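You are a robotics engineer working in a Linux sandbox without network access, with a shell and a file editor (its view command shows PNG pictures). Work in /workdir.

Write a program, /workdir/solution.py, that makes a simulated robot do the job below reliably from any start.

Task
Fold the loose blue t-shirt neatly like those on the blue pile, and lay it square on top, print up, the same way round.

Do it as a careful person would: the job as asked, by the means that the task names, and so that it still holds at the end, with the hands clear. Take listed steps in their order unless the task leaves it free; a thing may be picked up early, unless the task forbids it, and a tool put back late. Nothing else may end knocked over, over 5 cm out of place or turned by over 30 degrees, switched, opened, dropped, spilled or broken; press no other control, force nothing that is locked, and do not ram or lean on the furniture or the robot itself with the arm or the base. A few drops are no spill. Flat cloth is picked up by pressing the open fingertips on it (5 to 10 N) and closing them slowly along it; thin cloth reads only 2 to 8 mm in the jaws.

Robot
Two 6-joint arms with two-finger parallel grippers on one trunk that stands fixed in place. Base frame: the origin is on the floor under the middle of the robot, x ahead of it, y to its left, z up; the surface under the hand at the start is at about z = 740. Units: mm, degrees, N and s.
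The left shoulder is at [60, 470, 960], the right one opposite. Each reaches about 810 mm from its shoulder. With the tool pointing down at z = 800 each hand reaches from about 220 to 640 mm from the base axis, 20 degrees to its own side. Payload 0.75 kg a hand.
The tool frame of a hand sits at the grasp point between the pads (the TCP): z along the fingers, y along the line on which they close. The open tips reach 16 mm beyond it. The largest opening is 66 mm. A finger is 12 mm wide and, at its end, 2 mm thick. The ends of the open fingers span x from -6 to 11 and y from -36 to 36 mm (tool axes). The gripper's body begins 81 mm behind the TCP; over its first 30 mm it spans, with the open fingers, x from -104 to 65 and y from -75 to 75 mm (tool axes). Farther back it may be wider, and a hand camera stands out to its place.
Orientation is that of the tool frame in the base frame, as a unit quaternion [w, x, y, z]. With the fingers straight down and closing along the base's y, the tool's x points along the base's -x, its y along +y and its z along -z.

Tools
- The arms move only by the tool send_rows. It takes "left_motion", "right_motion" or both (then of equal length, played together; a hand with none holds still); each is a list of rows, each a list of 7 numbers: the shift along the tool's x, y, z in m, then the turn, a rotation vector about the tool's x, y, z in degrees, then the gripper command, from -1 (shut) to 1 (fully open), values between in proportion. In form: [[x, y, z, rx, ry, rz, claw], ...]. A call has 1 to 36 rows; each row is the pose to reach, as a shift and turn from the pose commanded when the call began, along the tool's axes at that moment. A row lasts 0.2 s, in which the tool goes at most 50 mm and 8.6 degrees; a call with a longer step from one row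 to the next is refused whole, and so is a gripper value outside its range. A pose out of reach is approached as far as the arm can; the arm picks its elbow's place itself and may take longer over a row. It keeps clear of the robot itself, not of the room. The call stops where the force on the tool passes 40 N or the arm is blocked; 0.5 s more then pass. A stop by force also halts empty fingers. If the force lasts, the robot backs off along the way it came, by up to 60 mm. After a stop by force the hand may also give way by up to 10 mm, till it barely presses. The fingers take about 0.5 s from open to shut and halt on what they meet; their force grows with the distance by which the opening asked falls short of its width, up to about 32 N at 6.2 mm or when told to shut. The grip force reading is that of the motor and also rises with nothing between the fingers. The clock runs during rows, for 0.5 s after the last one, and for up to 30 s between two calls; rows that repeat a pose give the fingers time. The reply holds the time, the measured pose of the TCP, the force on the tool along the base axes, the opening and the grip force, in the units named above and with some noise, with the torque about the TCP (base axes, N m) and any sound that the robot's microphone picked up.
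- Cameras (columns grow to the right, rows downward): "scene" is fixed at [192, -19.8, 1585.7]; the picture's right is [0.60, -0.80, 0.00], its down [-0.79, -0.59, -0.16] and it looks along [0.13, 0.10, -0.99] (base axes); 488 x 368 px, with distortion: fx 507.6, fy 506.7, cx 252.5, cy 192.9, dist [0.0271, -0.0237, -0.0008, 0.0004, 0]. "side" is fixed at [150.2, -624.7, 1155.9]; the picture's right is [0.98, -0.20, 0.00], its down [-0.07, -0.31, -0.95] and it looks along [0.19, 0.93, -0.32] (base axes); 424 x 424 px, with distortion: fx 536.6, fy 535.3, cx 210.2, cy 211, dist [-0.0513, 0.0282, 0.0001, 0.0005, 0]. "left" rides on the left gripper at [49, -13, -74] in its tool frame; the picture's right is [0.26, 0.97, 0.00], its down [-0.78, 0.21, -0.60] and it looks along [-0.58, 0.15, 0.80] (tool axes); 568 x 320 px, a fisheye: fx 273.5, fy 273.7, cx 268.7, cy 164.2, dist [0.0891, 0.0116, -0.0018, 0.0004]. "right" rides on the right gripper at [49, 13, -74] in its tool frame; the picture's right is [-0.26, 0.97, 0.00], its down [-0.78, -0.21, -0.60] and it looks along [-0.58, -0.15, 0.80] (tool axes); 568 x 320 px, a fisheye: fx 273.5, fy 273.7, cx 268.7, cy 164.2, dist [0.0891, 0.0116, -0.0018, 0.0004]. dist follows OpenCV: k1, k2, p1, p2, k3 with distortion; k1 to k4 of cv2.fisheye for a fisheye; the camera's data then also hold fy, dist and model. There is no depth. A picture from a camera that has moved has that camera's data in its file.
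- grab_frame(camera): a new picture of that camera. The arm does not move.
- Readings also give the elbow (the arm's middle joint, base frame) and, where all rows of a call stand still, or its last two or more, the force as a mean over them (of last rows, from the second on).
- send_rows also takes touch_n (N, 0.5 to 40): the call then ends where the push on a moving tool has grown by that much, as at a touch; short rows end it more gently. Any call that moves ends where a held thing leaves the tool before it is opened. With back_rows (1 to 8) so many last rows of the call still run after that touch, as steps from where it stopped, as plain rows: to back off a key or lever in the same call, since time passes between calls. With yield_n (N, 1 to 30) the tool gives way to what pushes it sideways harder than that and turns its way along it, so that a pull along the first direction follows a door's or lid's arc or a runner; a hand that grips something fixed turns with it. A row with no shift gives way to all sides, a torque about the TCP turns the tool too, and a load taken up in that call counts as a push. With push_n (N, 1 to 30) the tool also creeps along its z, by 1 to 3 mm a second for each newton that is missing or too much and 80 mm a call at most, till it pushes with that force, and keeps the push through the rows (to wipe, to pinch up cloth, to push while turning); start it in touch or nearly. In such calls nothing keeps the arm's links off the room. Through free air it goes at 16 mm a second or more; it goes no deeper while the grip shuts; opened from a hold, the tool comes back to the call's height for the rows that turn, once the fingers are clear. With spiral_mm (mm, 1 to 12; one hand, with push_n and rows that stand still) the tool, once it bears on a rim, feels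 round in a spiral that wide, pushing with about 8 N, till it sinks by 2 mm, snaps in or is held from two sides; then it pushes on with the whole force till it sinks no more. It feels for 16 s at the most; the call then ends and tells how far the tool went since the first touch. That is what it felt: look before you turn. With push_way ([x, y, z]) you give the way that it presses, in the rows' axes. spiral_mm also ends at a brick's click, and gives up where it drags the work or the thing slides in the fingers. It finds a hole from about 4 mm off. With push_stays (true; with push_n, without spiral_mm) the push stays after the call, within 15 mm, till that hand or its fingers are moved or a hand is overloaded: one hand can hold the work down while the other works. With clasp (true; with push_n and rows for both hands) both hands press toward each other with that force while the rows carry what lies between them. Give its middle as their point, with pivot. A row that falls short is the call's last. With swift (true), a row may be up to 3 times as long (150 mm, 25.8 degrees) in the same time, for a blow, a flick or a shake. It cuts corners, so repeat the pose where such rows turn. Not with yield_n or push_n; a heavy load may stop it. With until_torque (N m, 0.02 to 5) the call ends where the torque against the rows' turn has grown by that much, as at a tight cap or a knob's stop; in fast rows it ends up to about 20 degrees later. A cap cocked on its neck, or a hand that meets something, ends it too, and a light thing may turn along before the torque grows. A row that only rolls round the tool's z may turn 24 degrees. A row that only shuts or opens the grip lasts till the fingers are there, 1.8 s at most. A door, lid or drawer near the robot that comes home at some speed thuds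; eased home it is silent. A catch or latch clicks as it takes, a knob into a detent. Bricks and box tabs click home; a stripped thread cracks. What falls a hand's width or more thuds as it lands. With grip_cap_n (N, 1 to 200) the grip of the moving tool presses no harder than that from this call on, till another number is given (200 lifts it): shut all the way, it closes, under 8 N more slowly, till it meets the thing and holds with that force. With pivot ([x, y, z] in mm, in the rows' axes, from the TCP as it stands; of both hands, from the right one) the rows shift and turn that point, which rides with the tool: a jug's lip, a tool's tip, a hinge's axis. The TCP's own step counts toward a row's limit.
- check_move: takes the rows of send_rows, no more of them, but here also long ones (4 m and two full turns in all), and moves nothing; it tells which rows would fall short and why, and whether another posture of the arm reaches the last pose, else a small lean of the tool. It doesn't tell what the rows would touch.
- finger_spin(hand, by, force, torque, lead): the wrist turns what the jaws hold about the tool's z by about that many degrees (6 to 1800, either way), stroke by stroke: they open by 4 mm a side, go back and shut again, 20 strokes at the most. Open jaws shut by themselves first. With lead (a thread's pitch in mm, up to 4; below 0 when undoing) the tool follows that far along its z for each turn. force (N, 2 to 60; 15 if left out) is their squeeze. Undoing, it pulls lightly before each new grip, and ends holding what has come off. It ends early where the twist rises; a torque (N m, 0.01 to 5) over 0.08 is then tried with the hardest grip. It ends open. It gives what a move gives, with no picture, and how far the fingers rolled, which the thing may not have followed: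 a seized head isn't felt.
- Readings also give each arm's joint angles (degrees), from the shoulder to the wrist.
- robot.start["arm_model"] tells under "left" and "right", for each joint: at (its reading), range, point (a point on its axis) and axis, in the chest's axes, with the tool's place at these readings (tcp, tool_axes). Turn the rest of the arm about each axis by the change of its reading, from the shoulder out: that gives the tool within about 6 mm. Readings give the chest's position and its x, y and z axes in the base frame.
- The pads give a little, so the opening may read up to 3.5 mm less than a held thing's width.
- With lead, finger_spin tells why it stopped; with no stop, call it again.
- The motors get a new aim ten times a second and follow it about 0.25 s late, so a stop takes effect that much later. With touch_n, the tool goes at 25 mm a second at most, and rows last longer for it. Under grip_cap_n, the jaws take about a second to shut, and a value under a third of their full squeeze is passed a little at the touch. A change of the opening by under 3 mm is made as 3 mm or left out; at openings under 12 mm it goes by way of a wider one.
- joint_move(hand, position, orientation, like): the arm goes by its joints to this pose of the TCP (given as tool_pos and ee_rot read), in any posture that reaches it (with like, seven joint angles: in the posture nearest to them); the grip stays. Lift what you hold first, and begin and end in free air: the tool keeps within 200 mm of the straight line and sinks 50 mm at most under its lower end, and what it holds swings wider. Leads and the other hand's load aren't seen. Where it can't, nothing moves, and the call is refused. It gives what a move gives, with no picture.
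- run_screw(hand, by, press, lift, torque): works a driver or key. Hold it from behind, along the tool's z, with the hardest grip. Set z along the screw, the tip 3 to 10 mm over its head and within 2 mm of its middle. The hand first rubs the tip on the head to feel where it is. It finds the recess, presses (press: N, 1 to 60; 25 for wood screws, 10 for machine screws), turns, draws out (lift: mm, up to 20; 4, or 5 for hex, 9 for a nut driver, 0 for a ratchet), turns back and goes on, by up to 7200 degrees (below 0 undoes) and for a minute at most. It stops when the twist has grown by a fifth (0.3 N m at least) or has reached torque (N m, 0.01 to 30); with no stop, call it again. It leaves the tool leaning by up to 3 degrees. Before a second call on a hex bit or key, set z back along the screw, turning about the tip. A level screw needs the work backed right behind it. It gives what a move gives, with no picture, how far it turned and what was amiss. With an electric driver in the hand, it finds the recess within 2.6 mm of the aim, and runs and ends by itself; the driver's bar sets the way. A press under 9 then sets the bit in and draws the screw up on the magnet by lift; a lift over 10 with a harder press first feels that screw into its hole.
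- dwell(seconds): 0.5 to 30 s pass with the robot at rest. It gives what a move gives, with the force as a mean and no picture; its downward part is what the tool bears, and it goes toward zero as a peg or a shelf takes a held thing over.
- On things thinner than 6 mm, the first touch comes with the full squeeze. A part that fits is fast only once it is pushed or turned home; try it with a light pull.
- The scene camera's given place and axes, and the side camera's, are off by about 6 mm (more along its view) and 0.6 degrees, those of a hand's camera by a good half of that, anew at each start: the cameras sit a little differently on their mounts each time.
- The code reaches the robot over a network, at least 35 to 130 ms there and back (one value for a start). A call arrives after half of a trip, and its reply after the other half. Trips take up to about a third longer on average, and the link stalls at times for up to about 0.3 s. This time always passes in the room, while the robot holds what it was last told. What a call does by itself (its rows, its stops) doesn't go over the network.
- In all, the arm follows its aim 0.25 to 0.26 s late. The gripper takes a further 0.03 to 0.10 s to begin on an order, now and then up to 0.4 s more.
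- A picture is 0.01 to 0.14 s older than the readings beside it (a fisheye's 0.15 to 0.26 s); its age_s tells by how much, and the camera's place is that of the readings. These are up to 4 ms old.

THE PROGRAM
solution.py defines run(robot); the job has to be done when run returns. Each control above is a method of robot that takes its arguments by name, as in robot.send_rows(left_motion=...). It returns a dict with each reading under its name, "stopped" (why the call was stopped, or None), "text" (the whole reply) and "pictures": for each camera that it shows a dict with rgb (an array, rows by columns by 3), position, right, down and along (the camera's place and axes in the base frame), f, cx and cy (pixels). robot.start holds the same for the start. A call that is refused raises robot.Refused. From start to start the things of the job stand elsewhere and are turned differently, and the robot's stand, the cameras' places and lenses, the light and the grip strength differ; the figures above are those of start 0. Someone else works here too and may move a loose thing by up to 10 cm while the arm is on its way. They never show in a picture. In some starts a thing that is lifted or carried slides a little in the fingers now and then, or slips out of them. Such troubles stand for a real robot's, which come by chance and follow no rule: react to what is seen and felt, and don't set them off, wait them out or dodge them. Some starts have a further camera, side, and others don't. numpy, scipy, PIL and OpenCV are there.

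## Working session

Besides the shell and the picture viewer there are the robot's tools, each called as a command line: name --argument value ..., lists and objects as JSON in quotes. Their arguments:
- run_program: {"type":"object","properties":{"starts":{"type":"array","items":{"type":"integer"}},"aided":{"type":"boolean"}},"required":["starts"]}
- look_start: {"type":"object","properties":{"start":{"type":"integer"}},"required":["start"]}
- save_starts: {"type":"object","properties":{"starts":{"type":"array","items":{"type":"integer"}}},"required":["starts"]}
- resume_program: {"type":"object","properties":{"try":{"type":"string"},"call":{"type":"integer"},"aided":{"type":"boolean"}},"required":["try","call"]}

Start 0 reads:
time_s: 0.0
left_tool_pos: [329.2, 126.1, 1006.1]
left_ee_rot: [-0.005, 0.002, 1.0, 0.006]
left_contact_force: [0.4, -1.6, 1.2]
left_torque: [0.03, 0.01, 0.0]
left_gripper_width: 66.0
left_grasp_force: 0.0
left_joint angles: [51.9, 16.2, 0.0, 78.7, 0.1, 86.1, 51.6]
left_elbow: [147.1, 359.0, 1231.9]
right_tool_pos: [318.5, -151.6, 1059.4]
right_ee_rot: [-0.004, -0.001, 1.0, -0.007]
right_contact_force: [0.0, -0.6, -0.4]
right_torque: [0.05, 0.03, 0.02]
right_gripper_width: 66.0
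right_grasp_force: 0.1
right_joint angles: [51.0, 10.6, 0.0, 76.4, -0.1, 93.8, 50.7]
right_elbow: [132.0, -382.0, 1244.2]
chest position: [0.1, -0.0, 960.0]
chest axes: [[1.0, -0.0004, 0.0], [0.0004, 1.0, 0.0], [0.0, 0.0, 1.0]]
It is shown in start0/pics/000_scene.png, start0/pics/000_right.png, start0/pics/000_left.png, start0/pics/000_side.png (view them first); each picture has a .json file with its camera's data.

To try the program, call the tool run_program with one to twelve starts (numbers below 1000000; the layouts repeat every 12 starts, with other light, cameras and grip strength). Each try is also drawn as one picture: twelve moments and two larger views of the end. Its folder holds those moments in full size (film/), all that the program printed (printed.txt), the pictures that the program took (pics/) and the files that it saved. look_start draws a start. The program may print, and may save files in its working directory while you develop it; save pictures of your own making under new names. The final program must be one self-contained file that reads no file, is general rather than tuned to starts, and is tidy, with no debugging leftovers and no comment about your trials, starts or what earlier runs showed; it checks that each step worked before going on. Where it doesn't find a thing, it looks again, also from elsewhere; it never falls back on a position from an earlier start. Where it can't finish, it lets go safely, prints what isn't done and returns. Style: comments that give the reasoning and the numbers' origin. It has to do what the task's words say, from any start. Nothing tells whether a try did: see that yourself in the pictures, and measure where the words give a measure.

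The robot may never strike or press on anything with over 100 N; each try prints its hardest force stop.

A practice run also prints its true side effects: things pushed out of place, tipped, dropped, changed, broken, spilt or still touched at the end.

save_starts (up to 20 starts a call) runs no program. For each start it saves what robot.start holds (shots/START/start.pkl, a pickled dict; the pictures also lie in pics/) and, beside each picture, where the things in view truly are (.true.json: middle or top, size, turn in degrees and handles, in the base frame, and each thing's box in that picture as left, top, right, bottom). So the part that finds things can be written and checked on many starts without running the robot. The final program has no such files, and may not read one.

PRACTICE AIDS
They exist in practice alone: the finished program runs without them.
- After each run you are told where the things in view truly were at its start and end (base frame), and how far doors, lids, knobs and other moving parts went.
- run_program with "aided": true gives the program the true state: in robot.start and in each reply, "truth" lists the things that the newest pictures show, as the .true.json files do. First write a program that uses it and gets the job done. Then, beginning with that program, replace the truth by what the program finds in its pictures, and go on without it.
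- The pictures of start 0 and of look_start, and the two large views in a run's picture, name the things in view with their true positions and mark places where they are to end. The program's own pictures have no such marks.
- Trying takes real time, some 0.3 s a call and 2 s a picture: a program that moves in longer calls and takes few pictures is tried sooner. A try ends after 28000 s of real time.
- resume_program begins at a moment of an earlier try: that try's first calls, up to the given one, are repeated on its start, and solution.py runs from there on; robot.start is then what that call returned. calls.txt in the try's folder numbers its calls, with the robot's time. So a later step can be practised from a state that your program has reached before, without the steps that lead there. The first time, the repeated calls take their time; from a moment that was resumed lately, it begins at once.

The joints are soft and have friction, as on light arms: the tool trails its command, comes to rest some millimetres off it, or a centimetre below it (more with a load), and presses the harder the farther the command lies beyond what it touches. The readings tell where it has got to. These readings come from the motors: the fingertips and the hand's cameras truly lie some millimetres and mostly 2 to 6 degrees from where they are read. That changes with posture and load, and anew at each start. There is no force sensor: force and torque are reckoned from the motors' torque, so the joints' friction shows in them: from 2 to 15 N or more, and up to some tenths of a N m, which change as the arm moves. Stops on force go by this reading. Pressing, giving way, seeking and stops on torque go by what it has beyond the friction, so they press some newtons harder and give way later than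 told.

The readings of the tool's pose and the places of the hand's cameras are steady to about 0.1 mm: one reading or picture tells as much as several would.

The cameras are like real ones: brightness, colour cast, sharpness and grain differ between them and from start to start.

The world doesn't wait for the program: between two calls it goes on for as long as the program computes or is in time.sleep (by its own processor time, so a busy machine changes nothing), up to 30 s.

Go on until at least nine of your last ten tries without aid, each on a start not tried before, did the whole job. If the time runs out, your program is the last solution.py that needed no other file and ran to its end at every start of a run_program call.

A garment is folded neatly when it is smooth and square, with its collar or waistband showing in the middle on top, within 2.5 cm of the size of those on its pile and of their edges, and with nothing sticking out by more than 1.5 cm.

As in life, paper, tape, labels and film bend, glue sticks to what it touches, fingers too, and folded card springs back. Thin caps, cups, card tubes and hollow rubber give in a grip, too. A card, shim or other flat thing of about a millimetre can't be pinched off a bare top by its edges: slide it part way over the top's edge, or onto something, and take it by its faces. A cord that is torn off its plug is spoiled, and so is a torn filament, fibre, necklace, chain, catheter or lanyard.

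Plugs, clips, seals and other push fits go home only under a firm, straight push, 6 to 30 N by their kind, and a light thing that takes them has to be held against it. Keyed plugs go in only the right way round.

```bash
cd /workdir; ls -laR . | head -50; cat start0/pics/*.json; nproc; free -g; python3 -c "import cv2, scipy, numpy; print(cv2.__version__, scipy.__version__, numpy.__version__)"; pip list 2>/dev/null
```

```text
.:
total 16
drwxr-xr-x  4 agent agent 4096 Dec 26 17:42 .
drwxr-xr-x 22 root  root  4096 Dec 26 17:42 ..
drwxr-xr-x  2 agent agent 4096 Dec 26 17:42 pics
drwxr-xr-x  3 agent agent 4096 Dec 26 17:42 start0

./pics:
total 8
drwxr-xr-x 2 agent agent 4096 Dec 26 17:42 .
drwxr-xr-x 4 agent agent 4096 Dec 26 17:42 ..

./start0:
total 12
drwxr-xr-x 3 agent agent 4096 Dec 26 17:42 .
drwxr-xr-x 4 agent agent 4096 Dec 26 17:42 ..
drwxr-xr-x 2 agent agent 4096 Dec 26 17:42 pics

./start0/pics:
total 1016
drwxr-xr-x 2 agent agent   4096 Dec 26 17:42 .
drwxr-xr-x 3 agent agent   4096 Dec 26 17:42 ..
-rw-r--r-- 1 agent agent    270 Jan  1  1970 000_left.json
-rw-r--r-- 1 agent agent 267942 Jan  1  1970 000_left.png
-rw-r--r-- 1 agent agent    274 Jan  1  1970 000_right.json
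-rw-r--r-- 1 agent agent 276876 Jan  1  1970 000_right.png
-rw-r--r-- 1 agent agent    272 Jan  1  1970 000_scene.json
-rw-r--r-- 1 agent agent 236200 Jan  1  1970 000_scene.png
-rw-r--r-- 1 agent agent    271 Jan  1  1970 000_side.json
-rw-r--r-- 1 agent agent 226426 Jan  1  1970 000_side.png
{"position": [282.4, 112.6, 1080.7], "right": [-0.2531, 0.9673, 0.0146], "down": [0.7832, 0.1959, 0.5901], "along": [0.568, 0.1608, -0.8072], "f": 273.5, "cx": 268.7, "cy": 164.2, "fy": 273.7, "dist": [0.0891, 0.0116, -0.0018, 0.0004], "model": "fisheye", "age_s": 0.18}{"position": [270.0, -137.8, 1132.5], "right": [0.253, 0.9674, -0.0147], "down": [0.7815, -0.1954, 0.5925], "along": [0.5702, -0.1614, -0.8055], "f": 273.5, "cx": 268.7, "cy": 164.2, "fy": 273.7, "dist": [0.0891, 0.0116, -0.0018, 0.0004], "model": "fisheye", "age_s": 0.174}{"position": [192.0, -19.8, 1585.7], "right": [0.596, -0.803, 0.0], "down": [-0.7923, -0.5882, -0.1621], "along": [0.1302, 0.0966, -0.9868], "f": 507.6, "cx": 252.5, "cy": 192.9, "fy": 506.7, "dist": [0.0271, -0.0237, -0.0008, 0.0004, 0], "model": "radial", "age_s": 0.11}{"position": [150.2, -624.7, 1155.9], "right": [0.979, -0.204, 0.0], "down": [-0.0653, -0.3133, -0.9474], "along": [0.1933, 0.9275, -0.32], "f": 536.6, "cx": 210.2, "cy": 211.0, "fy": 535.3, "dist": [-0.0513, 0.0282, 0.0001, 0.0005, 0], "model": "radial", "age_s": 0.108}2
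               total        used        free      shared  buff/cache   available
Mem:               3           0           3           0           0           3
Swap:              0           0           0
4.12.0 1.16.1 2.3.5
```

View /workdir/start0/pics/000_scene.png

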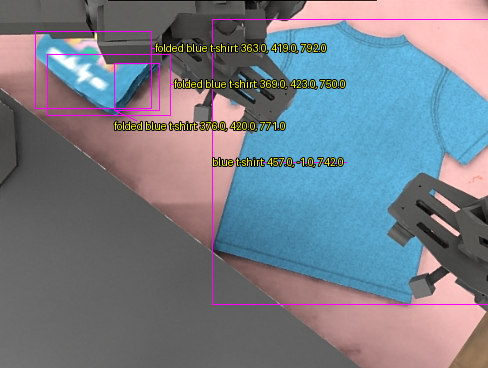

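View /workdir/start0/pics/000_side.png

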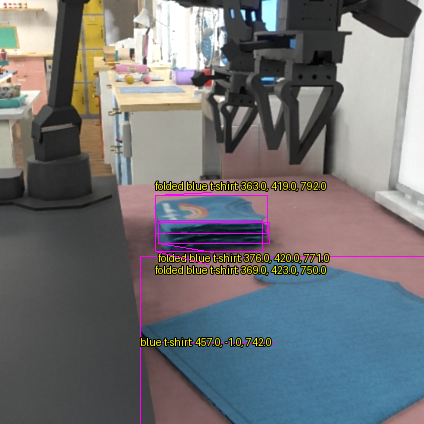

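View /workdir/start0/pics/000_left.png

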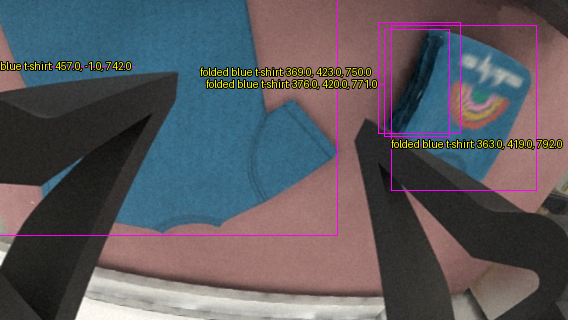

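View /workdir/start0/pics/000_right.png

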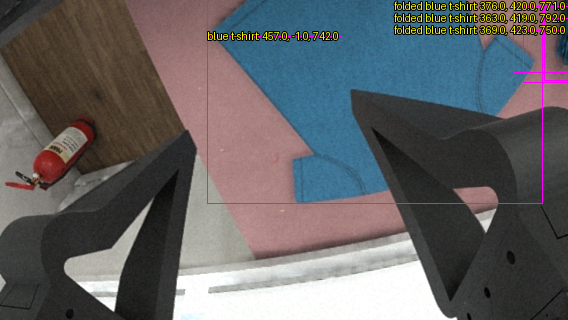

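save_starts --starts '[0,1,2,3,4,5,6,7,8,9,10,11,12,13,14,15,16,17,18,19]'

```text
shots/0: start.pkl, pics/000_scene.true.json, pics/000_right.true.json, pics/000_left.true.json, pics/000_side.true.json
shots/1: start.pkl, pics/000_scene.true.json, pics/000_right.true.json, pics/000_left.true.json, pics/000_side.true.json
shots/2: start.pkl, pics/000_scene.true.json, pics/000_right.true.json, pics/000_left.true.json, pics/000_side.true.json
shots/3: start.pkl, pics/000_scene.true.json, pics/000_right.true.json, pics/000_left.true.json, pics/000_side.true.json
shots/4: start.pkl, pics/000_scene.true.json, pics/000_right.true.json, pics/000_left.true.json, pics/000_side.true.json
shots/5: start.pkl, pics/000_scene.true.json, pics/000_right.true.json, pics/000_left.true.json, pics/000_side.true.json
shots/6: start.pkl, pics/000_scene.true.json, pics/000_right.true.json, pics/000_left.true.json, pics/000_side.true.json
shots/7: start.pkl, pics/000_scene.true.json, pics/000_right.true.json, pics/000_left.true.json, pics/000_side.true.json
shots/8: start.pkl, pics/000_scene.true.json, pics/000_right.true.json, pics/000_left.true.json, pics/000_side.true.json
shots/9: start.pkl, pics/000_scene.true.json, pics/000_right.true.json, pics/000_left.true.json, pics/000_side.true.json
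shots/10: start.pkl, pics/000_scene.true.json, pics/000_right.true.json, pics/000_left.true.json, pics/000_side.true.json
shots/11: start.pkl, pics/000_scene.true.json, pics/000_right.true.json, pics/000_left.true.json, pics/000_side.true.json
shots/12: start.pkl, pics/000_scene.true.json, pics/000_right.true.json, pics/000_left.true.json, pics/000_side.true.json
shots/13: start.pkl, pics/000_scene.true.json, pics/000_right.true.json, pics/000_left.true.json, pics/000_side.true.json
shots/14: start.pkl, pics/000_scene.true.json, pics/000_right.true.json, pics/000_left.true.json, pics/000_side.true.json
shots/15: start.pkl, pics/000_scene.true.json, pics/000_right.true.json, pics/000_left.true.json, pics/000_side.true.json
shots/16: start.pkl, pics/000_scene.true.json, pics/000_right.true.json, pics/000_left.true.json, pics/000_side.true.json
shots/17: start.pkl, pics/000_scene.true.json, pics/000_right.true.json, pics/000_left.true.json, pics/000_side.true.json
shots/18: start.pkl, pics/000_scene.true.json, pics/000_right.true.json, pics/000_left.true.json, pics/000_side.true.json
shots/19: start.pkl, pics/000_scene.true.json, pics/000_right.true.json, pics/000_left.true.json, pics/000_side.true.json
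```

```bash
cd /workdir; ls -R shots/0 shots/1; cat shots/0/pics/000_scene.true.json; echo; python3 -c "
import pickle,pprint
s=pickle.load(open('shots/0/start.pkl','rb'))
for k,v in s.items():
    if k=='pictures':
        for c,p in v.items(): print(c,{a:(b if a!='rgb' else b.shape) for a,b in p.items()})
    else: print(k, v)
"
```

```text
shots/0:
pics
start.pkl

shots/0/pics:
000_left.json
000_left.png
000_left.true.json
000_right.json
000_right.png
000_right.true.json
000_scene.json
000_scene.png
000_scene.true.json
000_side.json
000_side.png
000_side.true.json

shots/1:
pics
start.pkl

shots/1/pics:
000_left.json
000_left.png
000_left.true.json
000_right.json
000_right.png
000_right.true.json
000_scene.json
000_scene.png
000_scene.true.json
000_side.json
000_side.png
000_side.true.json
{"time_s": 0.0, "things": [{"name": "blue t-shirt", "centre": [457.0, -1.0, 742.0], "corners": [[304.0, -242.0, 742.0], [657.0, -192.0, 743.0], [469.0, 276.0, 743.0], [180.0, 67.0, 742.0]], "top_z": 748.0, "own_corners": [[304.0, -242.0, 742.0], [180.0, 67.0, 742.0], [469.0, 276.0, 743.0], [657.0, -192.0, 743.0]], "lies_open": 1.0, "neck": [645.0, 75.0, 742.0], "box": [212, 19, 506, 304]}, {"name": "folded blue t-shirt", "centre": [363.0, 419.0, 792.0], "size": [189.0, 229.0, 21.0], "yaw": -88.0, "tilt": 0, "foot_top_z": [782.0, 802.0], "box": [35, 31, 151, 108]}, {"name": "folded blue t-shirt", "centre": [376.0, 420.0, 771.0], "size": [189.0, 229.0, 21.0], "yaw": -87.0, "tilt": 0, "foot_top_z": [758.0, 783.0], "box": [114, 63, 159, 110]}, {"name": "folded blue t-shirt", "centre": [369.0, 423.0, 750.0], "size": [189.0, 229.0, 21.0], "yaw": -90.0, "tilt": 0, "foot_top_z": [738.0, 762.0], "box": [47, 54, 170, 115]}]}
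stopped None
text time_s: 0.0
left_tool_pos: [329.2, 126.1, 1006.1]
left_ee_rot: [-0.005, 0.002, 1.0, 0.006]
left_contact_force: [0.4, -1.6, 1.2]
left_torque: [0.03, 0.01, 0.0]
left_gripper_width: 66.0
left_grasp_force: 0.0
left_joint angles: [51.9, 16.2, 0.0, 78.7, 0.1, 86.1, 51.6]
left_elbow: [147.1, 359.0, 1231.9]
right_tool_pos: [318.5, -151.6, 1059.4]
right_ee_rot: [-0.004, -0.001, 1.0, -0.007]
right_contact_force: [0.0, -0.6, -0.4]
right_torque: [0.05, 0.03, 0.02]
right_gripper_width: 66.0
right_grasp_force: 0.1
right_joint angles: [51.0, 10.6, 0.0, 76.4, -0.1, 93.8, 50.7]
right_elbow: [132.0, -382.0, 1244.2]
chest position: [0.1, -0.0, 960.0]
chest axes: [[1.0, -0.0004, 0.0], [0.0004, 1.0, 0.0], [0.0, 0.0, 1.0]]
time_s 0.0
left_tool_pos [329.2, 126.1, 1006.1]
left_ee_rot [-0.005, 0.002, 1.0, 0.006]
left_contact_force [0.4, -1.6, 1.2]
left_torque [0.03, 0.01, 0.0]
left_gripper_width 66.0
left_grasp_force 0.0
left_joint angles [51.9, 16.2, 0.0, 78.7, 0.1, 86.1, 51.6]
left_elbow [147.1, 359.0, 1231.9]
right_tool_pos [318.5, -151.6, 1059.4]
right_ee_rot [-0.004, -0.001, 1.0, -0.007]
right_contact_force [0.0, -0.6, -0.4]
right_torque [0.05, 0.03, 0.02]
right_gripper_width 66.0
right_grasp_force 0.1
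right_joint angles [51.0, 10.6, 0.0, 76.4, -0.1, 93.8, 50.7]
right_elbow [132.0, -382.0, 1244.2]
chest position [0.1, -0.0, 960.0]
chest axes [[1.0, -0.0004, 0.0], [0.0004, 1.0, 0.0], [0.0, 0.0, 1.0]]
scene {'position': array([ 192. ,  -19.8, 1585.7]), 'right': array([ 0.596, -0.803,  0.   ]), 'down': array([-0.7923, -0.5882, -0.1621]), 'along': array([ 0.1302,  0.0966, -0.9868]), 'f': 507.6, 'cx': 252.5, 'cy': 192.9, 'fy': 506.7, 'dist': array([ 0.0271, -0.0237, -0.0008,  0.0004,  0.    ]), 'model': 'radial', 'age_s': 0.11, 'rgb': (368, 488, 3)}
right {'position': array([ 270. , -137.8, 1132.5]), 'right': array([ 0.253 ,  0.9674, -0.0147]), 'down': array([ 0.7815, -0.1954,  0.5925]), 'along': array([ 0.5702, -0.1614, -0.8055]), 'f': 273.5, 'cx': 268.7, 'cy': 164.2, 'fy': 273.7, 'dist': array([ 0.0891,  0.0116, -0.0018,  0.0004]), 'model': 'fisheye', 'age_s': 0.174, 'rgb': (320, 568, 3)}
left {'position': array([ 282.4,  112.6, 1080.7]), 'right': array([-0.2531,  0.9673,  0.0146]), 'down': array([0.7832, 0.1959, 0.5901]), 'along': array([ 0.568 ,  0.1608, -0.8072]), 'f': 273.5, 'cx': 268.7, 'cy': 164.2, 'fy': 273.7, 'dist': array([ 0.0891,  0.0116, -0.0018,  0.0004]), 'model': 'fisheye', 'age_s': 0.18, 'rgb': (320, 568, 3)}
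side {'position': array([ 150.2, -624.7, 1155.9]), 'right': array([ 0.979, -0.204,  0.   ]), 'down': array([-0.0653, -0.3133, -0.9474]), 'along': array([ 0.1933,  0.9275, -0.32  ]), 'f': 536.6, 'cx': 210.2, 'cy': 211.0, 'fy': 535.3, 'dist': array([-0.0513,  0.0282,  0.0001,  0.0005,  0.    ]), 'model': 'radial', 'age_s': 0.108, 'rgb': (424, 424, 3)}
arm_model {'left': {'at': [51.88, 16.18, 0.0, 78.72, 0.12, 86.05, 51.64], 'range': [[-175.0, 175.0], [-104.0, 70.0], [0.0, 0.0], [2.0, 178.0], [-175.0, 175.0], [-105.0, 126.0], [-175.0, 175.0]], 'point': [[60.0, 470.0, -48.0], [60.0, 470.0, 0.0], [60.0, 470.0, 0.0], [146.9, 359.3, 271.5], [269.9, 202.5, 254.5], [331.4, 124.1, 246.0], [330.2, 125.3, 141.2]], 'axis': [[0.0, 0.0, -1.0], [0.7867, 0.6174, 0.0], [0.0, 0.0, 0.0], [0.7867, 0.6174, 0.0], [-0.6151, 0.7838, 0.0853], [0.7866, 0.6175, -0.0021], [0.0118, -0.0117, 0.9999]], 'slides': [False, False, False, False, False, False, False], 'tcp': [329.2, 126.4, 46.2], 'tool_axes': [[-0.9999, 0.0031, 0.0111], [0.0032, 0.9999, 0.0116], [-0.011, 0.0117, -0.9999]]}, 'right': {'at': [50.95, 10.64, 0.0, 76.43, -0.08, 93.83, 50.75], 'range': [[-175.0, 175.0], [-104.0, 70.0], [0.0, 0.0], [2.0, 178.0], [-175.0, 175.0], [-105.0, 126.0], [-175.0, 175.0]], 'point': [[60.0, -470.0, -48.1], [60.0, -470.0, 0.0], [60.0, -470.0, 0.0], [131.8, -381.5, 283.8], [257.6, -226.4, 294.1], [320.5, -148.8, 299.2], [319.6, -150.2, 194.4]], 'axis': [[0.0, 0.0, 1.0], [-0.7766, 0.63, 0.0], [0.0, 0.0, 0.0], [-0.7766, 0.63, 0.0], [0.6291, 0.7756, 0.051], [-0.7766, 0.63, -0.0013], [-0.0089, -0.0131, -0.9999]], 'slides': [False, False, False, False, False, False, False], 'tcp': [318.8, -151.5, 99.4], 'tool_axes': [[-1.0, -0.0026, 0.0082], [-0.0028, 0.9999, -0.0131], [-0.0081, -0.0131, -0.9999]]}}
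```

```bash
cd /workdir; python3 -c "
import pickle,json,numpy as np,cv2
for i in range(20):
    s=pickle.load(open(f'shots/{i}/start.pkl','rb'))
    T={}
    for c in s['pictures']:
        for t in json.load(open(f'shots/{i}/pics/000_{c}.true.json'))['things']:
            T[t['name']+str(t['centre'])]=t
    print('---',i,list(s['pictures']),s['chest position'],s['left_tool_pos'],s['right_tool_pos'])
    p=s['pictures']['scene'];print('   cam',p['position'],p['right'],p['along'],p['rgb'].shape,p['f'])
    for t in T.values():
        t.pop('box');print('   ',t)
ims=[]
for i in range(12):
    s=pickle.load(open(f'shots/{i}/start.pkl','rb'))
    im=s['pictures']['scene']['rgb'][:,:,::-1]
    c=np.zeros((420,560,3),np.uint8);im=im[:420,:560];c[:im.shape[0],:im.shape[1]]=im
    cv2.putText(c,str(i),(5,25),0,0.8,(0,255,255),2)
    ims.append(c)
cv2.imwrite('m.png',np.vstack([np.hstack(ims[i*3:i*3+3]) for i in range(4)]))
"
```

```text
--- 0 ['scene', 'right', 'left', 'side'] [0.1, -0.0, 960.0] [329.2, 126.1, 1006.1] [318.5, -151.6, 1059.4]
   cam [ 192.   -19.8 1585.7] [ 0.596 -0.803  0.   ] [ 0.1302  0.0966 -0.9868] (368, 488, 3) 507.6
    {'name': 'blue t-shirt', 'centre': [457.0, -1.0, 742.0], 'corners': [[304.0, -242.0, 742.0], [657.0, -192.0, 743.0], [469.0, 276.0, 743.0], [180.0, 67.0, 742.0]], 'top_z': 748.0, 'own_corners': [[304.0, -242.0, 742.0], [180.0, 67.0, 742.0], [469.0, 276.0, 743.0], [657.0, -192.0, 743.0]], 'lies_open': 1.0, 'neck': [645.0, 75.0, 742.0]}
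    {'name': 'folded blue t-shirt', 'centre': [363.0, 419.0, 792.0], 'size': [189.0, 229.0, 21.0], 'yaw': -88.0, 'tilt': 0, 'foot_top_z': [782.0, 802.0]}
    {'name': 'folded blue t-shirt', 'centre': [376.0, 420.0, 771.0], 'size': [189.0, 229.0, 21.0], 'yaw': -87.0, 'tilt': 0, 'foot_top_z': [758.0, 783.0]}
    {'name': 'folded blue t-shirt', 'centre': [369.0, 423.0, 750.0], 'size': [189.0, 229.0, 21.0], 'yaw': -90.0, 'tilt': 0, 'foot_top_z': [738.0, 762.0]}
--- 1 ['scene', 'right', 'left', 'side'] [0.1, 0.2, 960.0] [321.3, 146.3, 1056.3] [282.0, -60.4, 1026.5]
   cam [ 127.1  -30.5 1562.9] [ 0.5032 -0.8642  0.    ] [ 0.2502  0.1457 -0.9572] (368, 488, 3) 507.6
    {'name': 'blue t-shirt', 'centre': [432.0, 64.0, 742.0], 'corners': [[532.0, -195.0, 743.0], [562.0, 309.0, 743.0], [211.0, 244.0, 742.0], [191.0, -89.0, 742.0]], 'top_z': 748.0, 'own_corners': [[191.0, -89.0, 742.0], [211.0, 244.0, 742.0], [562.0, 309.0, 743.0], [532.0, -195.0, 743.0]], 'lies_open': 1.0, 'neck': [635.0, 52.0, 742.0]}
--- 2 ['scene', 'right', 'left', 'side'] [-0.1, 0.0, 960.1] [261.2, 124.5, 1069.3] [341.9, -81.8, 966.2]
   cam [ 147.1  -13.1 1564.9] [ 0.4539 -0.8911  0.    ] [ 0.2846  0.145  -0.9476] (368, 488, 3) 507.6
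    {'name': 'blue t-shirt', 'centre': [458.0, 93.0, 742.0], 'corners': [[243.0, -95.0, 742.0], [596.0, -148.0, 743.0], [549.0, 355.0, 743.0], [212.0, 237.0, 742.0]], 'top_z': 748.0, 'own_corners': [[243.0, -95.0, 742.0], [212.0, 237.0, 742.0], [549.0, 355.0, 743.0], [596.0, -148.0, 743.0]], 'lies_open': 1.0, 'neck': [660.0, 112.0, 742.0]}
--- 3 ['scene', 'right', 'left', 'side'] [0.1, 0.1, 959.8] [332.4, 118.1, 1005.9] [273.4, -92.5, 1052.4]
   cam [ 113.2   27.3 1565.5] [-0.1306 -0.9914  0.    ] [ 0.2921 -0.0385 -0.9556] (368, 488, 3) 507.6
    {'name': 'blue t-shirt', 'centre': [438.0, 28.0, 742.0], 'corners': [[537.0, -231.0, 743.0], [569.0, 273.0, 743.0], [218.0, 209.0, 742.0], [197.0, -123.0, 742.0]], 'top_z': 749.0, 'own_corners': [[197.0, -123.0, 742.0], [218.0, 209.0, 742.0], [569.0, 273.0, 743.0], [537.0, -231.0, 743.0]], 'lies_open': 1.0, 'neck': [641.0, 16.0, 742.0]}Traceback (most recent call last):
  File "<string>", line 12, in <module>
    t.pop('box');print('   ',t)
    ~~~~~^^^^^^^
KeyError: 'box'
```

View /workdir/m.png

```text
The path /workdir/m.png does not exist. Please provide a valid path.
```

```bash
cd /workdir; cat > ov.py <<'E'
import pickle,json,numpy as np,cv2
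for i in range(20):
    s=pickle.load(open(f'shots/{i}/start.pkl','rb'))
    T={}
    for c in s['pictures']:
        for t in json.load(open(f'shots/{i}/pics/000_{c}.true.json'))['things']:
            T[t['name']+str(t.get('centre'))]=t
    print('---',i,list(s['pictures']),s['chest position'],s['left_tool_pos'],s['right_tool_pos'])
    p=s['pictures']['scene'];print('   cam',p['position'],p['right'],p['along'],p['rgb'].shape,p['f'])
    for t in T.values():
        t.pop('box',0);t.pop('corners',0);print('   ',list(t.values()))
ims=[]
for i in range(12):
    s=pickle.load(open(f'shots/{i}/start.pkl','rb'))
    im=s['pictures']['scene']['rgb'][:,:,::-1]
    c=np.zeros((370,490,3),np.uint8);im=im[:370,:490];c[:im.shape[0],:im.shape[1]]=im
    cv2.putText(c,str(i),(5,25),0,0.8,(0,255,255),2)
    ims.append(c)
cv2.imwrite('m.png',np.vstack([np.hstack(ims[i*3:i*3+3]) for i in range(4)]))
E
python3 ov.py
```

```text
--- 0 ['scene', 'right', 'left', 'side'] [0.1, -0.0, 960.0] [329.2, 126.1, 1006.1] [318.5, -151.6, 1059.4]
   cam [ 192.   -19.8 1585.7] [ 0.596 -0.803  0.   ] [ 0.1302  0.0966 -0.9868] (368, 488, 3) 507.6
    ['blue t-shirt', [457.0, -1.0, 742.0], 748.0, [[304.0, -242.0, 742.0], [180.0, 67.0, 742.0], [469.0, 276.0, 743.0], [657.0, -192.0, 743.0]], 1.0, [645.0, 75.0, 742.0]]
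    ['folded blue t-shirt', [363.0, 419.0, 792.0], [189.0, 229.0, 21.0], -88.0, 0, [782.0, 802.0]]
    ['folded blue t-shirt', [376.0, 420.0, 771.0], [189.0, 229.0, 21.0], -87.0, 0, [758.0, 783.0]]
    ['folded blue t-shirt', [369.0, 423.0, 750.0], [189.0, 229.0, 21.0], -90.0, 0, [738.0, 762.0]]
--- 1 ['scene', 'right', 'left', 'side'] [0.1, 0.2, 960.0] [321.3, 146.3, 1056.3] [282.0, -60.4, 1026.5]
   cam [ 127.1  -30.5 1562.9] [ 0.5032 -0.8642  0.    ] [ 0.2502  0.1457 -0.9572] (368, 488, 3) 507.6
    ['blue t-shirt', [432.0, 64.0, 742.0], 748.0, [[191.0, -89.0, 742.0], [211.0, 244.0, 742.0], [562.0, 309.0, 743.0], [532.0, -195.0, 743.0]], 1.0, [635.0, 52.0, 742.0]]
--- 2 ['scene', 'right', 'left', 'side'] [-0.1, 0.0, 960.1] [261.2, 124.5, 1069.3] [341.9, -81.8, 966.2]
   cam [ 147.1  -13.1 1564.9] [ 0.4539 -0.8911  0.    ] [ 0.2846  0.145  -0.9476] (368, 488, 3) 507.6
    ['blue t-shirt', [458.0, 93.0, 742.0], 748.0, [[243.0, -95.0, 742.0], [212.0, 237.0, 742.0], [549.0, 355.0, 743.0], [596.0, -148.0, 743.0]], 1.0, [660.0, 112.0, 742.0]]
--- 3 ['scene', 'right', 'left', 'side'] [0.1, 0.1, 959.8] [332.4, 118.1, 1005.9] [273.4, -92.5, 1052.4]
   cam [ 113.2   27.3 1565.5] [-0.1306 -0.9914  0.    ] [ 0.2921 -0.0385 -0.9556] (368, 488, 3) 507.6
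    ['blue t-shirt', [438.0, 28.0, 742.0], 749.0, [[197.0, -123.0, 742.0], [218.0, 209.0, 742.0], [569.0, 273.0, 743.0], [537.0, -231.0, 743.0]], 1.0, [641.0, 16.0, 742.0]]
    ['folded blue t-shirt', [375.0, 505.0, 792.0], [189.0, 229.0, 21.0], -114.0, 0, [782.0, 802.0]]
--- 4 ['scene', 'right', 'left', 'side'] [0.1, 0.0, 960.1] [312.6, 164.3, 1036.4] [322.3, -142.9, 998.2]
   cam [  75.8 -138.6 1543. ] [ 0.499  -0.8666  0.    ] [ 0.3643  0.2098 -0.9074] (368, 488, 3) 507.6
    ['blue t-shirt', [451.0, 41.0, 742.0], 748.0, [[212.0, -115.0, 742.0], [228.0, 218.0, 742.0], [578.0, 287.0, 743.0], [554.0, -217.0, 743.0]], 1.0, [654.0, 31.0, 742.0]]
    ['folded blue t-shirt', [339.0, 468.0, 792.0], [189.0, 229.0, 21.0], -106.0, 0, [782.0, 802.0]]
    ['folded blue t-shirt', [347.0, 460.0, 771.0], [189.0, 229.0, 21.0], -105.0, 0, [758.0, 783.0]]
    ['folded blue t-shirt', [342.0, 469.0, 750.0], [189.0, 229.0, 21.0], -108.0, 0, [738.0, 762.0]]
--- 5 ['scene', 'right', 'left', 'side'] [0.1, 0.1, 960.1] [280.9, 64.9, 1063.3] [371.8, -190.7, 1028.6]
   cam [  41.7  -55.  1541. ] [-0.0013 -1.      0.    ] [ 4.136e-01 -5.000e-04 -9.104e-01] (368, 488, 3) 507.6
    ['blue t-shirt', [446.0, -66.0, 742.0], 750.0, [[228.0, -250.0, 742.0], [202.0, 82.0, 742.0], [541.0, 194.0, 743.0], [580.0, -308.0, 743.0]], 1.0, [648.0, -50.0, 742.0]]
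    ['folded blue t-shirt', [395.0, 393.0, 792.0], [189.0, 229.0, 21.0], -90.0, 0, [782.0, 802.0]]
--- 6 ['scene', 'right', 'left', 'side'] [0.1, 0.0, 960.0] [392.7, 209.6, 984.6] [387.1, -152.9, 972.0]
   cam [ 153.4 -165.9 1566.2] [ 0.7021 -0.7121  0.    ] [ 0.2944  0.2902 -0.9105] (368, 488, 3) 507.6
    ['blue t-shirt', [444.0, -66.0, 742.0], 748.0, [[216.0, -238.0, 742.0], [209.0, 95.0, 742.0], [553.0, 189.0, 743.0], [565.0, -316.0, 743.0]], 1.0, [647.0, -61.0, 742.0]]
    ['folded blue t-shirt', [398.0, 495.0, 792.0], [189.0, 229.0, 21.0], -70.0, 0, [782.0, 802.0]]
    ['folded blue t-shirt', [409.0, 496.0, 771.0], [189.0, 229.0, 21.0], -69.0, 0, [758.0, 783.0]]
    ['folded blue t-shirt', [402.0, 501.0, 750.0], [189.0, 229.0, 21.0], -72.0, 0, [738.0, 762.0]]
--- 7 ['scene', 'right', 'left', 'side'] [0.0, -0.0, 959.9] [395.7, 209.1, 1007.0] [308.8, -170.6, 1065.0]
   cam [ 198.3   26.9 1597.7] [ 0.6627 -0.7489  0.    ] [ 0.1301  0.1151 -0.9848] (368, 488, 3) 494.1
    ['blue t-shirt', [430.0, 40.0, 742.0], 749.0, [[189.0, -111.0, 742.0], [210.0, 221.0, 742.0], [561.0, 285.0, 743.0], [528.0, -219.0, 743.0]], 1.0, [633.0, 28.0, 742.0]]
    ['folded blue t-shirt', [377.0, 409.0, 792.0], [189.0, 229.0, 21.0], -80.0, 0, [782.0, 802.0]]
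    ['folded blue t-shirt', [389.0, 415.0, 771.0], [189.0, 229.0, 21.0], -79.0, 0, [758.0, 783.0]]
    ['folded blue t-shirt', [382.0, 419.0, 750.0], [189.0, 229.0, 21.0], -82.0, 0, [738.0, 762.0]]
--- 8 ['scene', 'right', 'left', 'side'] [0.0, 0.0, 959.8] [373.0, 186.6, 1009.3] [272.8, -94.7, 1058.5]
   cam [ 130.4   37.9 1582.5] [-0.0133 -0.9999  0.    ] [ 0.255  -0.0034 -0.9669] (368, 488, 3) 507.6
    ['blue t-shirt', [428.0, -39.0, 742.0], 748.0, [[205.0, -217.0, 742.0], [188.0, 115.0, 742.0], [530.0, 219.0, 743.0], [556.0, -285.0, 743.0]], 1.0, [631.0, -28.0, 742.0]]
    ['folded blue t-shirt', [408.0, 385.0, 792.0], [189.0, 229.0, 21.0], -69.0, 0, [782.0, 802.0]]
    ['folded blue t-shirt', [419.0, 384.0, 771.0], [189.0, 229.0, 21.0], -67.0, 0, [758.0, 783.0]]
    ['folded blue t-shirt', [412.0, 388.0, 750.0], [189.0, 229.0, 21.0], -70.0, 0, [738.0, 762.0]]
--- 9 ['scene', 'right', 'left', 'side'] [0.1, 0.2, 960.0] [315.0, 159.9, 1064.0] [330.2, -123.7, 986.2]
   cam [ 119.1 -179.9 1541.3] [ 0.7155 -0.6986  0.    ] [ 0.3091  0.3166 -0.8968] (368, 488, 3) 507.6
    ['blue t-shirt', [451.0, 53.0, 742.0], 751.0, [[223.0, -119.0, 742.0], [216.0, 214.0, 742.0], [560.0, 308.0, 743.0], [572.0, -197.0, 742.0]], 1.0, [654.0, 57.0, 742.0]]
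    ['folded blue t-shirt', [388.0, 442.0, 792.0], [189.0, 229.0, 21.0], -79.0, 0, [782.0, 802.0]]
    ['folded blue t-shirt', [400.0, 447.0, 771.0], [189.0, 229.0, 21.0], -77.0, 0, [758.0, 783.0]]
    ['folded blue t-shirt', [393.0, 452.0, 750.0], [189.0, 229.0, 21.0], -80.0, 0, [738.0, 762.0]]
--- 10 ['scene', 'right', 'left', 'side'] [-0.1, -0.0, 959.9] [366.9, 198.7, 993.9] [332.3, -117.5, 991.4]
   cam [  70.2   68.6 1529.5] [-0.1115 -0.9938  0.    ] [ 0.4523 -0.0507 -0.8904] (368, 488, 3) 507.6
    ['blue t-shirt', [460.0, 68.0, 742.0], 749.0, [[231.0, -102.0, 742.0], [226.0, 231.0, 742.0], [569.0, 321.0, 742.0], [579.0, -183.0, 743.0]], 1.0, [663.0, 71.0, 742.0]]
    ['folded blue t-shirt', [371.0, 412.0, 792.0], [189.0, 229.0, 21.0], -70.0, 0, [782.0, 802.0]]
    ['folded blue t-shirt', [382.0, 411.0, 771.0], [189.0, 229.0, 21.0], -68.0, 0, [758.0, 783.0]]
    ['folded blue t-shirt', [374.0, 416.0, 750.0], [189.0, 229.0, 21.0], -71.0, 0, [738.0, 762.0]]
--- 11 ['scene', 'right', 'left', 'side'] [-0.0, 0.1, 960.0] [330.5, 123.6, 987.4] [368.3, -196.1, 1012.3]
   cam [ 151.4   -6.3 1580. ] [-0.1435 -0.9897  0.    ] [ 0.216  -0.0313 -0.9759] (368, 488, 3) 507.6
    ['blue t-shirt', [437.0, 20.0, 742.0], 748.0, [[199.0, -137.0, 742.0], [213.0, 196.0, 742.0], [563.0, 267.0, 743.0], [541.0, -237.0, 743.0]], 1.0, [640.0, 11.0, 742.0]]
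    ['folded blue t-shirt', [344.0, 496.0, 792.0], [189.0, 229.0, 21.0], -64.0, 0, [782.0, 802.0]]
    ['folded blue t-shirt', [354.0, 495.0, 771.0], [189.0, 229.0, 21.0], -63.0, 0, [758.0, 783.0]]
    ['folded blue t-shirt', [346.0, 497.0, 750.0], [189.0, 229.0, 21.0], -66.0, 0, [738.0, 762.0]]
--- 12 ['scene', 'right', 'left', 'side'] [0.0, -0.0, 960.0] [369.4, 194.1, 1037.7] [332.9, -115.9, 987.0]
   cam [ 245.6    3.  1595.3] [ 0.5003 -0.8659  0.    ] [ 0.1243  0.0718 -0.9896] (368, 488, 3) 470.8
    ['blue t-shirt', [457.0, -1.0, 742.0], 748.0, [[304.0, -242.0, 742.0], [180.0, 67.0, 742.0], [469.0, 276.0, 743.0], [657.0, -192.0, 743.0]], 1.0, [645.0, 75.0, 742.0]]
    ['folded blue t-shirt', [363.0, 419.0, 792.0], [189.0, 229.0, 21.0], -88.0, 0, [782.0, 802.0]]
    ['folded blue t-shirt', [376.0, 420.0, 771.0], [189.0, 229.0, 21.0], -87.0, 0, [758.0, 783.0]]
    ['folded blue t-shirt', [369.0, 423.0, 750.0], [189.0, 229.0, 21.0], -90.0, 0, [738.0, 762.0]]
--- 13 ['scene', 'right', 'left', 'side'] [-0.1, 0.1, 960.0] [319.5, 150.0, 1034.0] [279.1, -72.4, 1040.8]
   cam [  48.3  -87.6 1530.2] [ 0.4283 -0.9036  0.    ] [ 0.4089  0.1938 -0.8917] (368, 488, 3) 507.6
    ['blue t-shirt', [432.0, 63.0, 742.0], 748.0, [[191.0, -89.0, 742.0], [211.0, 243.0, 742.0], [562.0, 308.0, 743.0], [532.0, -195.0, 743.0]], 1.0, [635.0, 51.0, 742.0]]
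--- 14 ['scene', 'right', 'left', 'side'] [0.1, -0.1, 960.1] [307.0, 175.0, 1070.6] [281.4, -61.8, 1043.2]
   cam [ 199.2  -78.6 1555.5] [ 0.7324 -0.6809  0.    ] [ 0.2072  0.2228 -0.9526] (368, 488, 3) 507.6
    ['blue t-shirt', [458.0, 93.0, 742.0], 748.0, [[243.0, -95.0, 742.0], [212.0, 237.0, 742.0], [549.0, 355.0, 743.0], [596.0, -148.0, 743.0]], 1.0, [660.0, 112.0, 742.0]]
    ['folded blue t-shirt', [398.0, 500.0, 792.0], [189.0, 229.0, 21.0], -115.0, 0, [782.0, 802.0]]
    ['folded blue t-shirt', [405.0, 496.0, 771.0], [189.0, 229.0, 21.0], -113.0, 0, [758.0, 783.0]]
--- 15 ['scene', 'right', 'left', 'side'] [-0.0, -0.0, 960.1] [319.6, 150.3, 1045.2] [269.3, -104.4, 1066.9]
   cam [ 531.    14.3 1542. ] [0.0139 0.9999 0.    ] [-0.3819  0.0053 -0.9242] (368, 488, 3) 507.6
    ['blue t-shirt', [438.0, 28.0, 742.0], 749.0, [[197.0, -123.0, 742.0], [218.0, 209.0, 742.0], [569.0, 273.0, 743.0], [537.0, -231.0, 743.0]], 1.0, [641.0, 16.0, 742.0]]
    ['folded blue t-shirt', [375.0, 505.0, 792.0], [189.0, 229.0, 21.0], -114.0, 0, [782.0, 802.0]]
--- 16 ['scene', 'right', 'left', 'side'] [0.2, -0.1, 960.2] [318.2, 153.7, 1045.5] [260.6, -124.4, 1071.3]
   cam [ 126.9   40.9 1572.6] [-0.4617 -0.887   0.    ] [ 0.2455 -0.1278 -0.9609] (368, 488, 3) 507.6
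    ['blue t-shirt', [451.0, 41.0, 742.0], 748.0, [[212.0, -115.0, 742.0], [228.0, 218.0, 742.0], [578.0, 287.0, 743.0], [554.0, -217.0, 743.0]], 1.0, [654.0, 31.0, 742.0]]
    ['folded blue t-shirt', [339.0, 468.0, 792.0], [189.0, 229.0, 21.0], -106.0, 0, [782.0, 802.0]]
    ['folded blue t-shirt', [347.0, 460.0, 771.0], [189.0, 229.0, 21.0], -105.0, 0, [758.0, 783.0]]
    ['folded blue t-shirt', [342.0, 469.0, 750.0], [189.0, 229.0, 21.0], -108.0, 0, [738.0, 762.0]]
--- 17 ['scene', 'right', 'left', 'side'] [-0.1, 0.0, 960.0] [280.5, 68.2, 1061.9] [465.5, -323.4, 1001.8]
   cam [  33.4  -43.5 1568.6] [-0.1752 -0.9845  0.    ] [ 0.4207 -0.0749 -0.9041] (368, 488, 3) 507.6
    ['blue t-shirt', [446.0, -66.0, 742.0], 750.0, [[228.0, -250.0, 742.0], [202.0, 82.0, 742.0], [540.0, 195.0, 743.0], [580.0, -308.0, 743.0]], 1.0, [648.0, -50.0, 742.0]]
    ['folded blue t-shirt', [394.0, 393.0, 792.0], [189.0, 229.0, 21.0], -90.0, 0, [782.0, 802.0]]
--- 18 ['scene', 'right', 'left', 'side'] [0.0, 0.0, 959.8] [318.3, 153.2, 1059.4] [330.1, -124.1, 1017.7]
   cam [ 144.1   56.  1586.6] [-0.1817 -0.9834  0.    ] [ 0.2401 -0.0444 -0.9697] (368, 488, 3) 507.6
    ['blue t-shirt', [444.0, -66.0, 742.0], 748.0, [[216.0, -238.0, 742.0], [209.0, 95.0, 742.0], [553.0, 189.0, 743.0], [565.0, -316.0, 743.0]], 1.0, [647.0, -62.0, 742.0]]
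    ['folded blue t-shirt', [398.0, 495.0, 792.0], [189.0, 229.0, 21.0], -70.0, 0, [782.0, 802.0]]
--- 19 ['scene', 'right', 'left', 'side'] [0.1, -0.1, 960.0] [335.8, 109.4, 1043.3] [333.5, -112.7, 1023.9]
   cam [ 106.   153.8 1546.8] [-0.6126 -0.7904  0.    ] [ 0.3267 -0.2532 -0.9106] (368, 488, 3) 507.6
    ['blue t-shirt', [430.0, 41.0, 742.0], 749.0, [[189.0, -111.0, 742.0], [209.0, 221.0, 742.0], [561.0, 285.0, 743.0], [529.0, -218.0, 743.0]], 1.0, [632.0, 28.0, 742.0]]
    ['folded blue t-shirt', [377.0, 410.0, 792.0], [189.0, 229.0, 21.0], -80.0, 0, [782.0, 802.0]]
    ['folded blue t-shirt', [389.0, 415.0, 771.0], [189.0, 229.0, 21.0], -79.0, 0, [758.0, 783.0]]
    ['folded blue t-shirt', [382.0, 419.0, 750.0], [189.0, 229.0, 21.0], -82.0, 0, [738.0, 762.0]]
```

View /workdir/m.png

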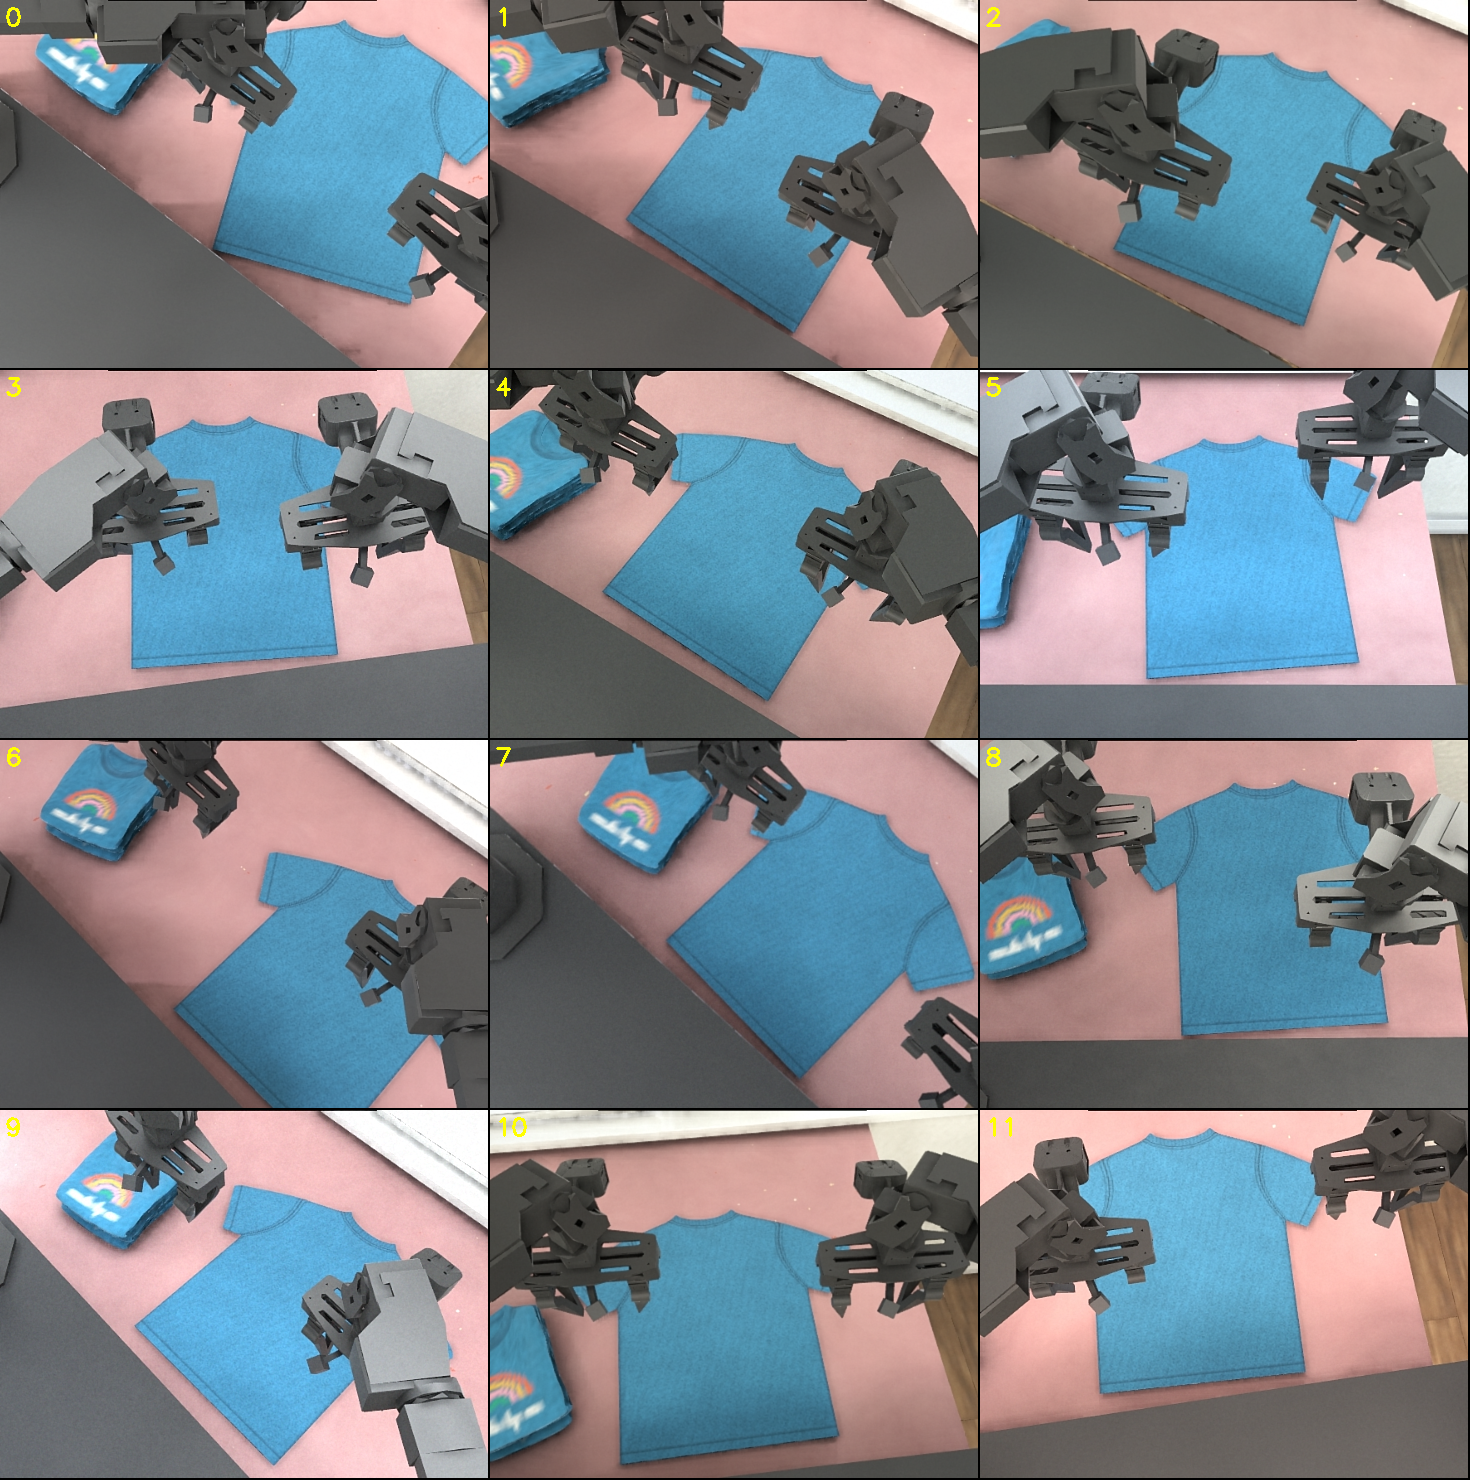

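```bash
cd /workdir; cat > geo.py <<'E'
import numpy as np,cv2,pickle,json
def project(p,P):
    P=np.asarray(P,float);d=P-np.asarray(p['position'])
    x=d@np.asarray(p['right']);y=d@np.asarray(p['down']);z=d@np.asarray(p['along'])
    k=np.asarray(p.get('dist',[0]*5),float)
    if p.get('model')=='fisheye':
        r=np.hypot(x,y)+1e-9;t=np.arctan2(r,z);t2=t*t
        td=t*(1+t2*(k[0]+t2*(k[1]+t2*(k[2]+t2*k[3]))));a,b=x/r*td,y/r*td;ok=t<1.35
    else:
        ok=z>1;z=np.where(ok,z,1);x=x/z;y=y/z;r2=x*x+y*y;ok&=r2<1.2
        s=1+r2*(k[0]+r2*(k[1]+r2*k[4]))
        a=x*s+2*k[2]*x*y+k[3]*(r2+2*x*x);b=y*s+k[2]*(r2+2*y*y)+2*k[3]*x*y
    return np.where(ok,p['cx']+p['f']*a,-1e4),np.where(ok,p['cy']+p.get('fy',p['f'])*b,-1e4)
def top(p,z=742,xr=(50,850),yr=(-500,750),s=1.0):
    xs=np.arange(xr[1],xr[0],-s);ys=np.arange(yr[1],yr[0],-s)
    Y,X=np.meshgrid(ys,xs);u,v=project(p,np.stack([X,Y,np.full_like(X,z)],-1))
    return cv2.remap(np.ascontiguousarray(p['rgb'][:,:,::-1]),u.astype('f4'),v.astype('f4'),cv2.INTER_CUBIC)
def grid(im,xr=(50,850),yr=(-500,750),s=1.0,step=100):
    for x in range(-1000,1000,step):
        if xr[0]<x<xr[1]:
            r=int((xr[1]-x)/s);im[r,::4]=255;cv2.putText(im,str(x),(0,r),0,0.4,(0,255,255),1)
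    for y in range(-1000,1000,step):
        if yr[0]<y<yr[1]:
            c=int((yr[1]-y)/s);im[::4,c]=255;cv2.putText(im,str(y),(c,10),0,0.4,(0,255,255),1)
    return im
def start(i): return pickle.load(open(f'/workdir/shots/{i}/start.pkl','rb'))
def loadpic(fn):
    p=json.load(open(fn[:-4]+'.json'));p['rgb']=cv2.imread(fn)[:,:,::-1];return p
E
python3 -c "
from geo import *
s=start(7)
a=grid(top(s['pictures']['scene']))
b=grid(top(start(6)['pictures']['scene'],802))
cv2.imwrite('m.png',np.vstack([a,b]))
"
```

```text
(no output)
```

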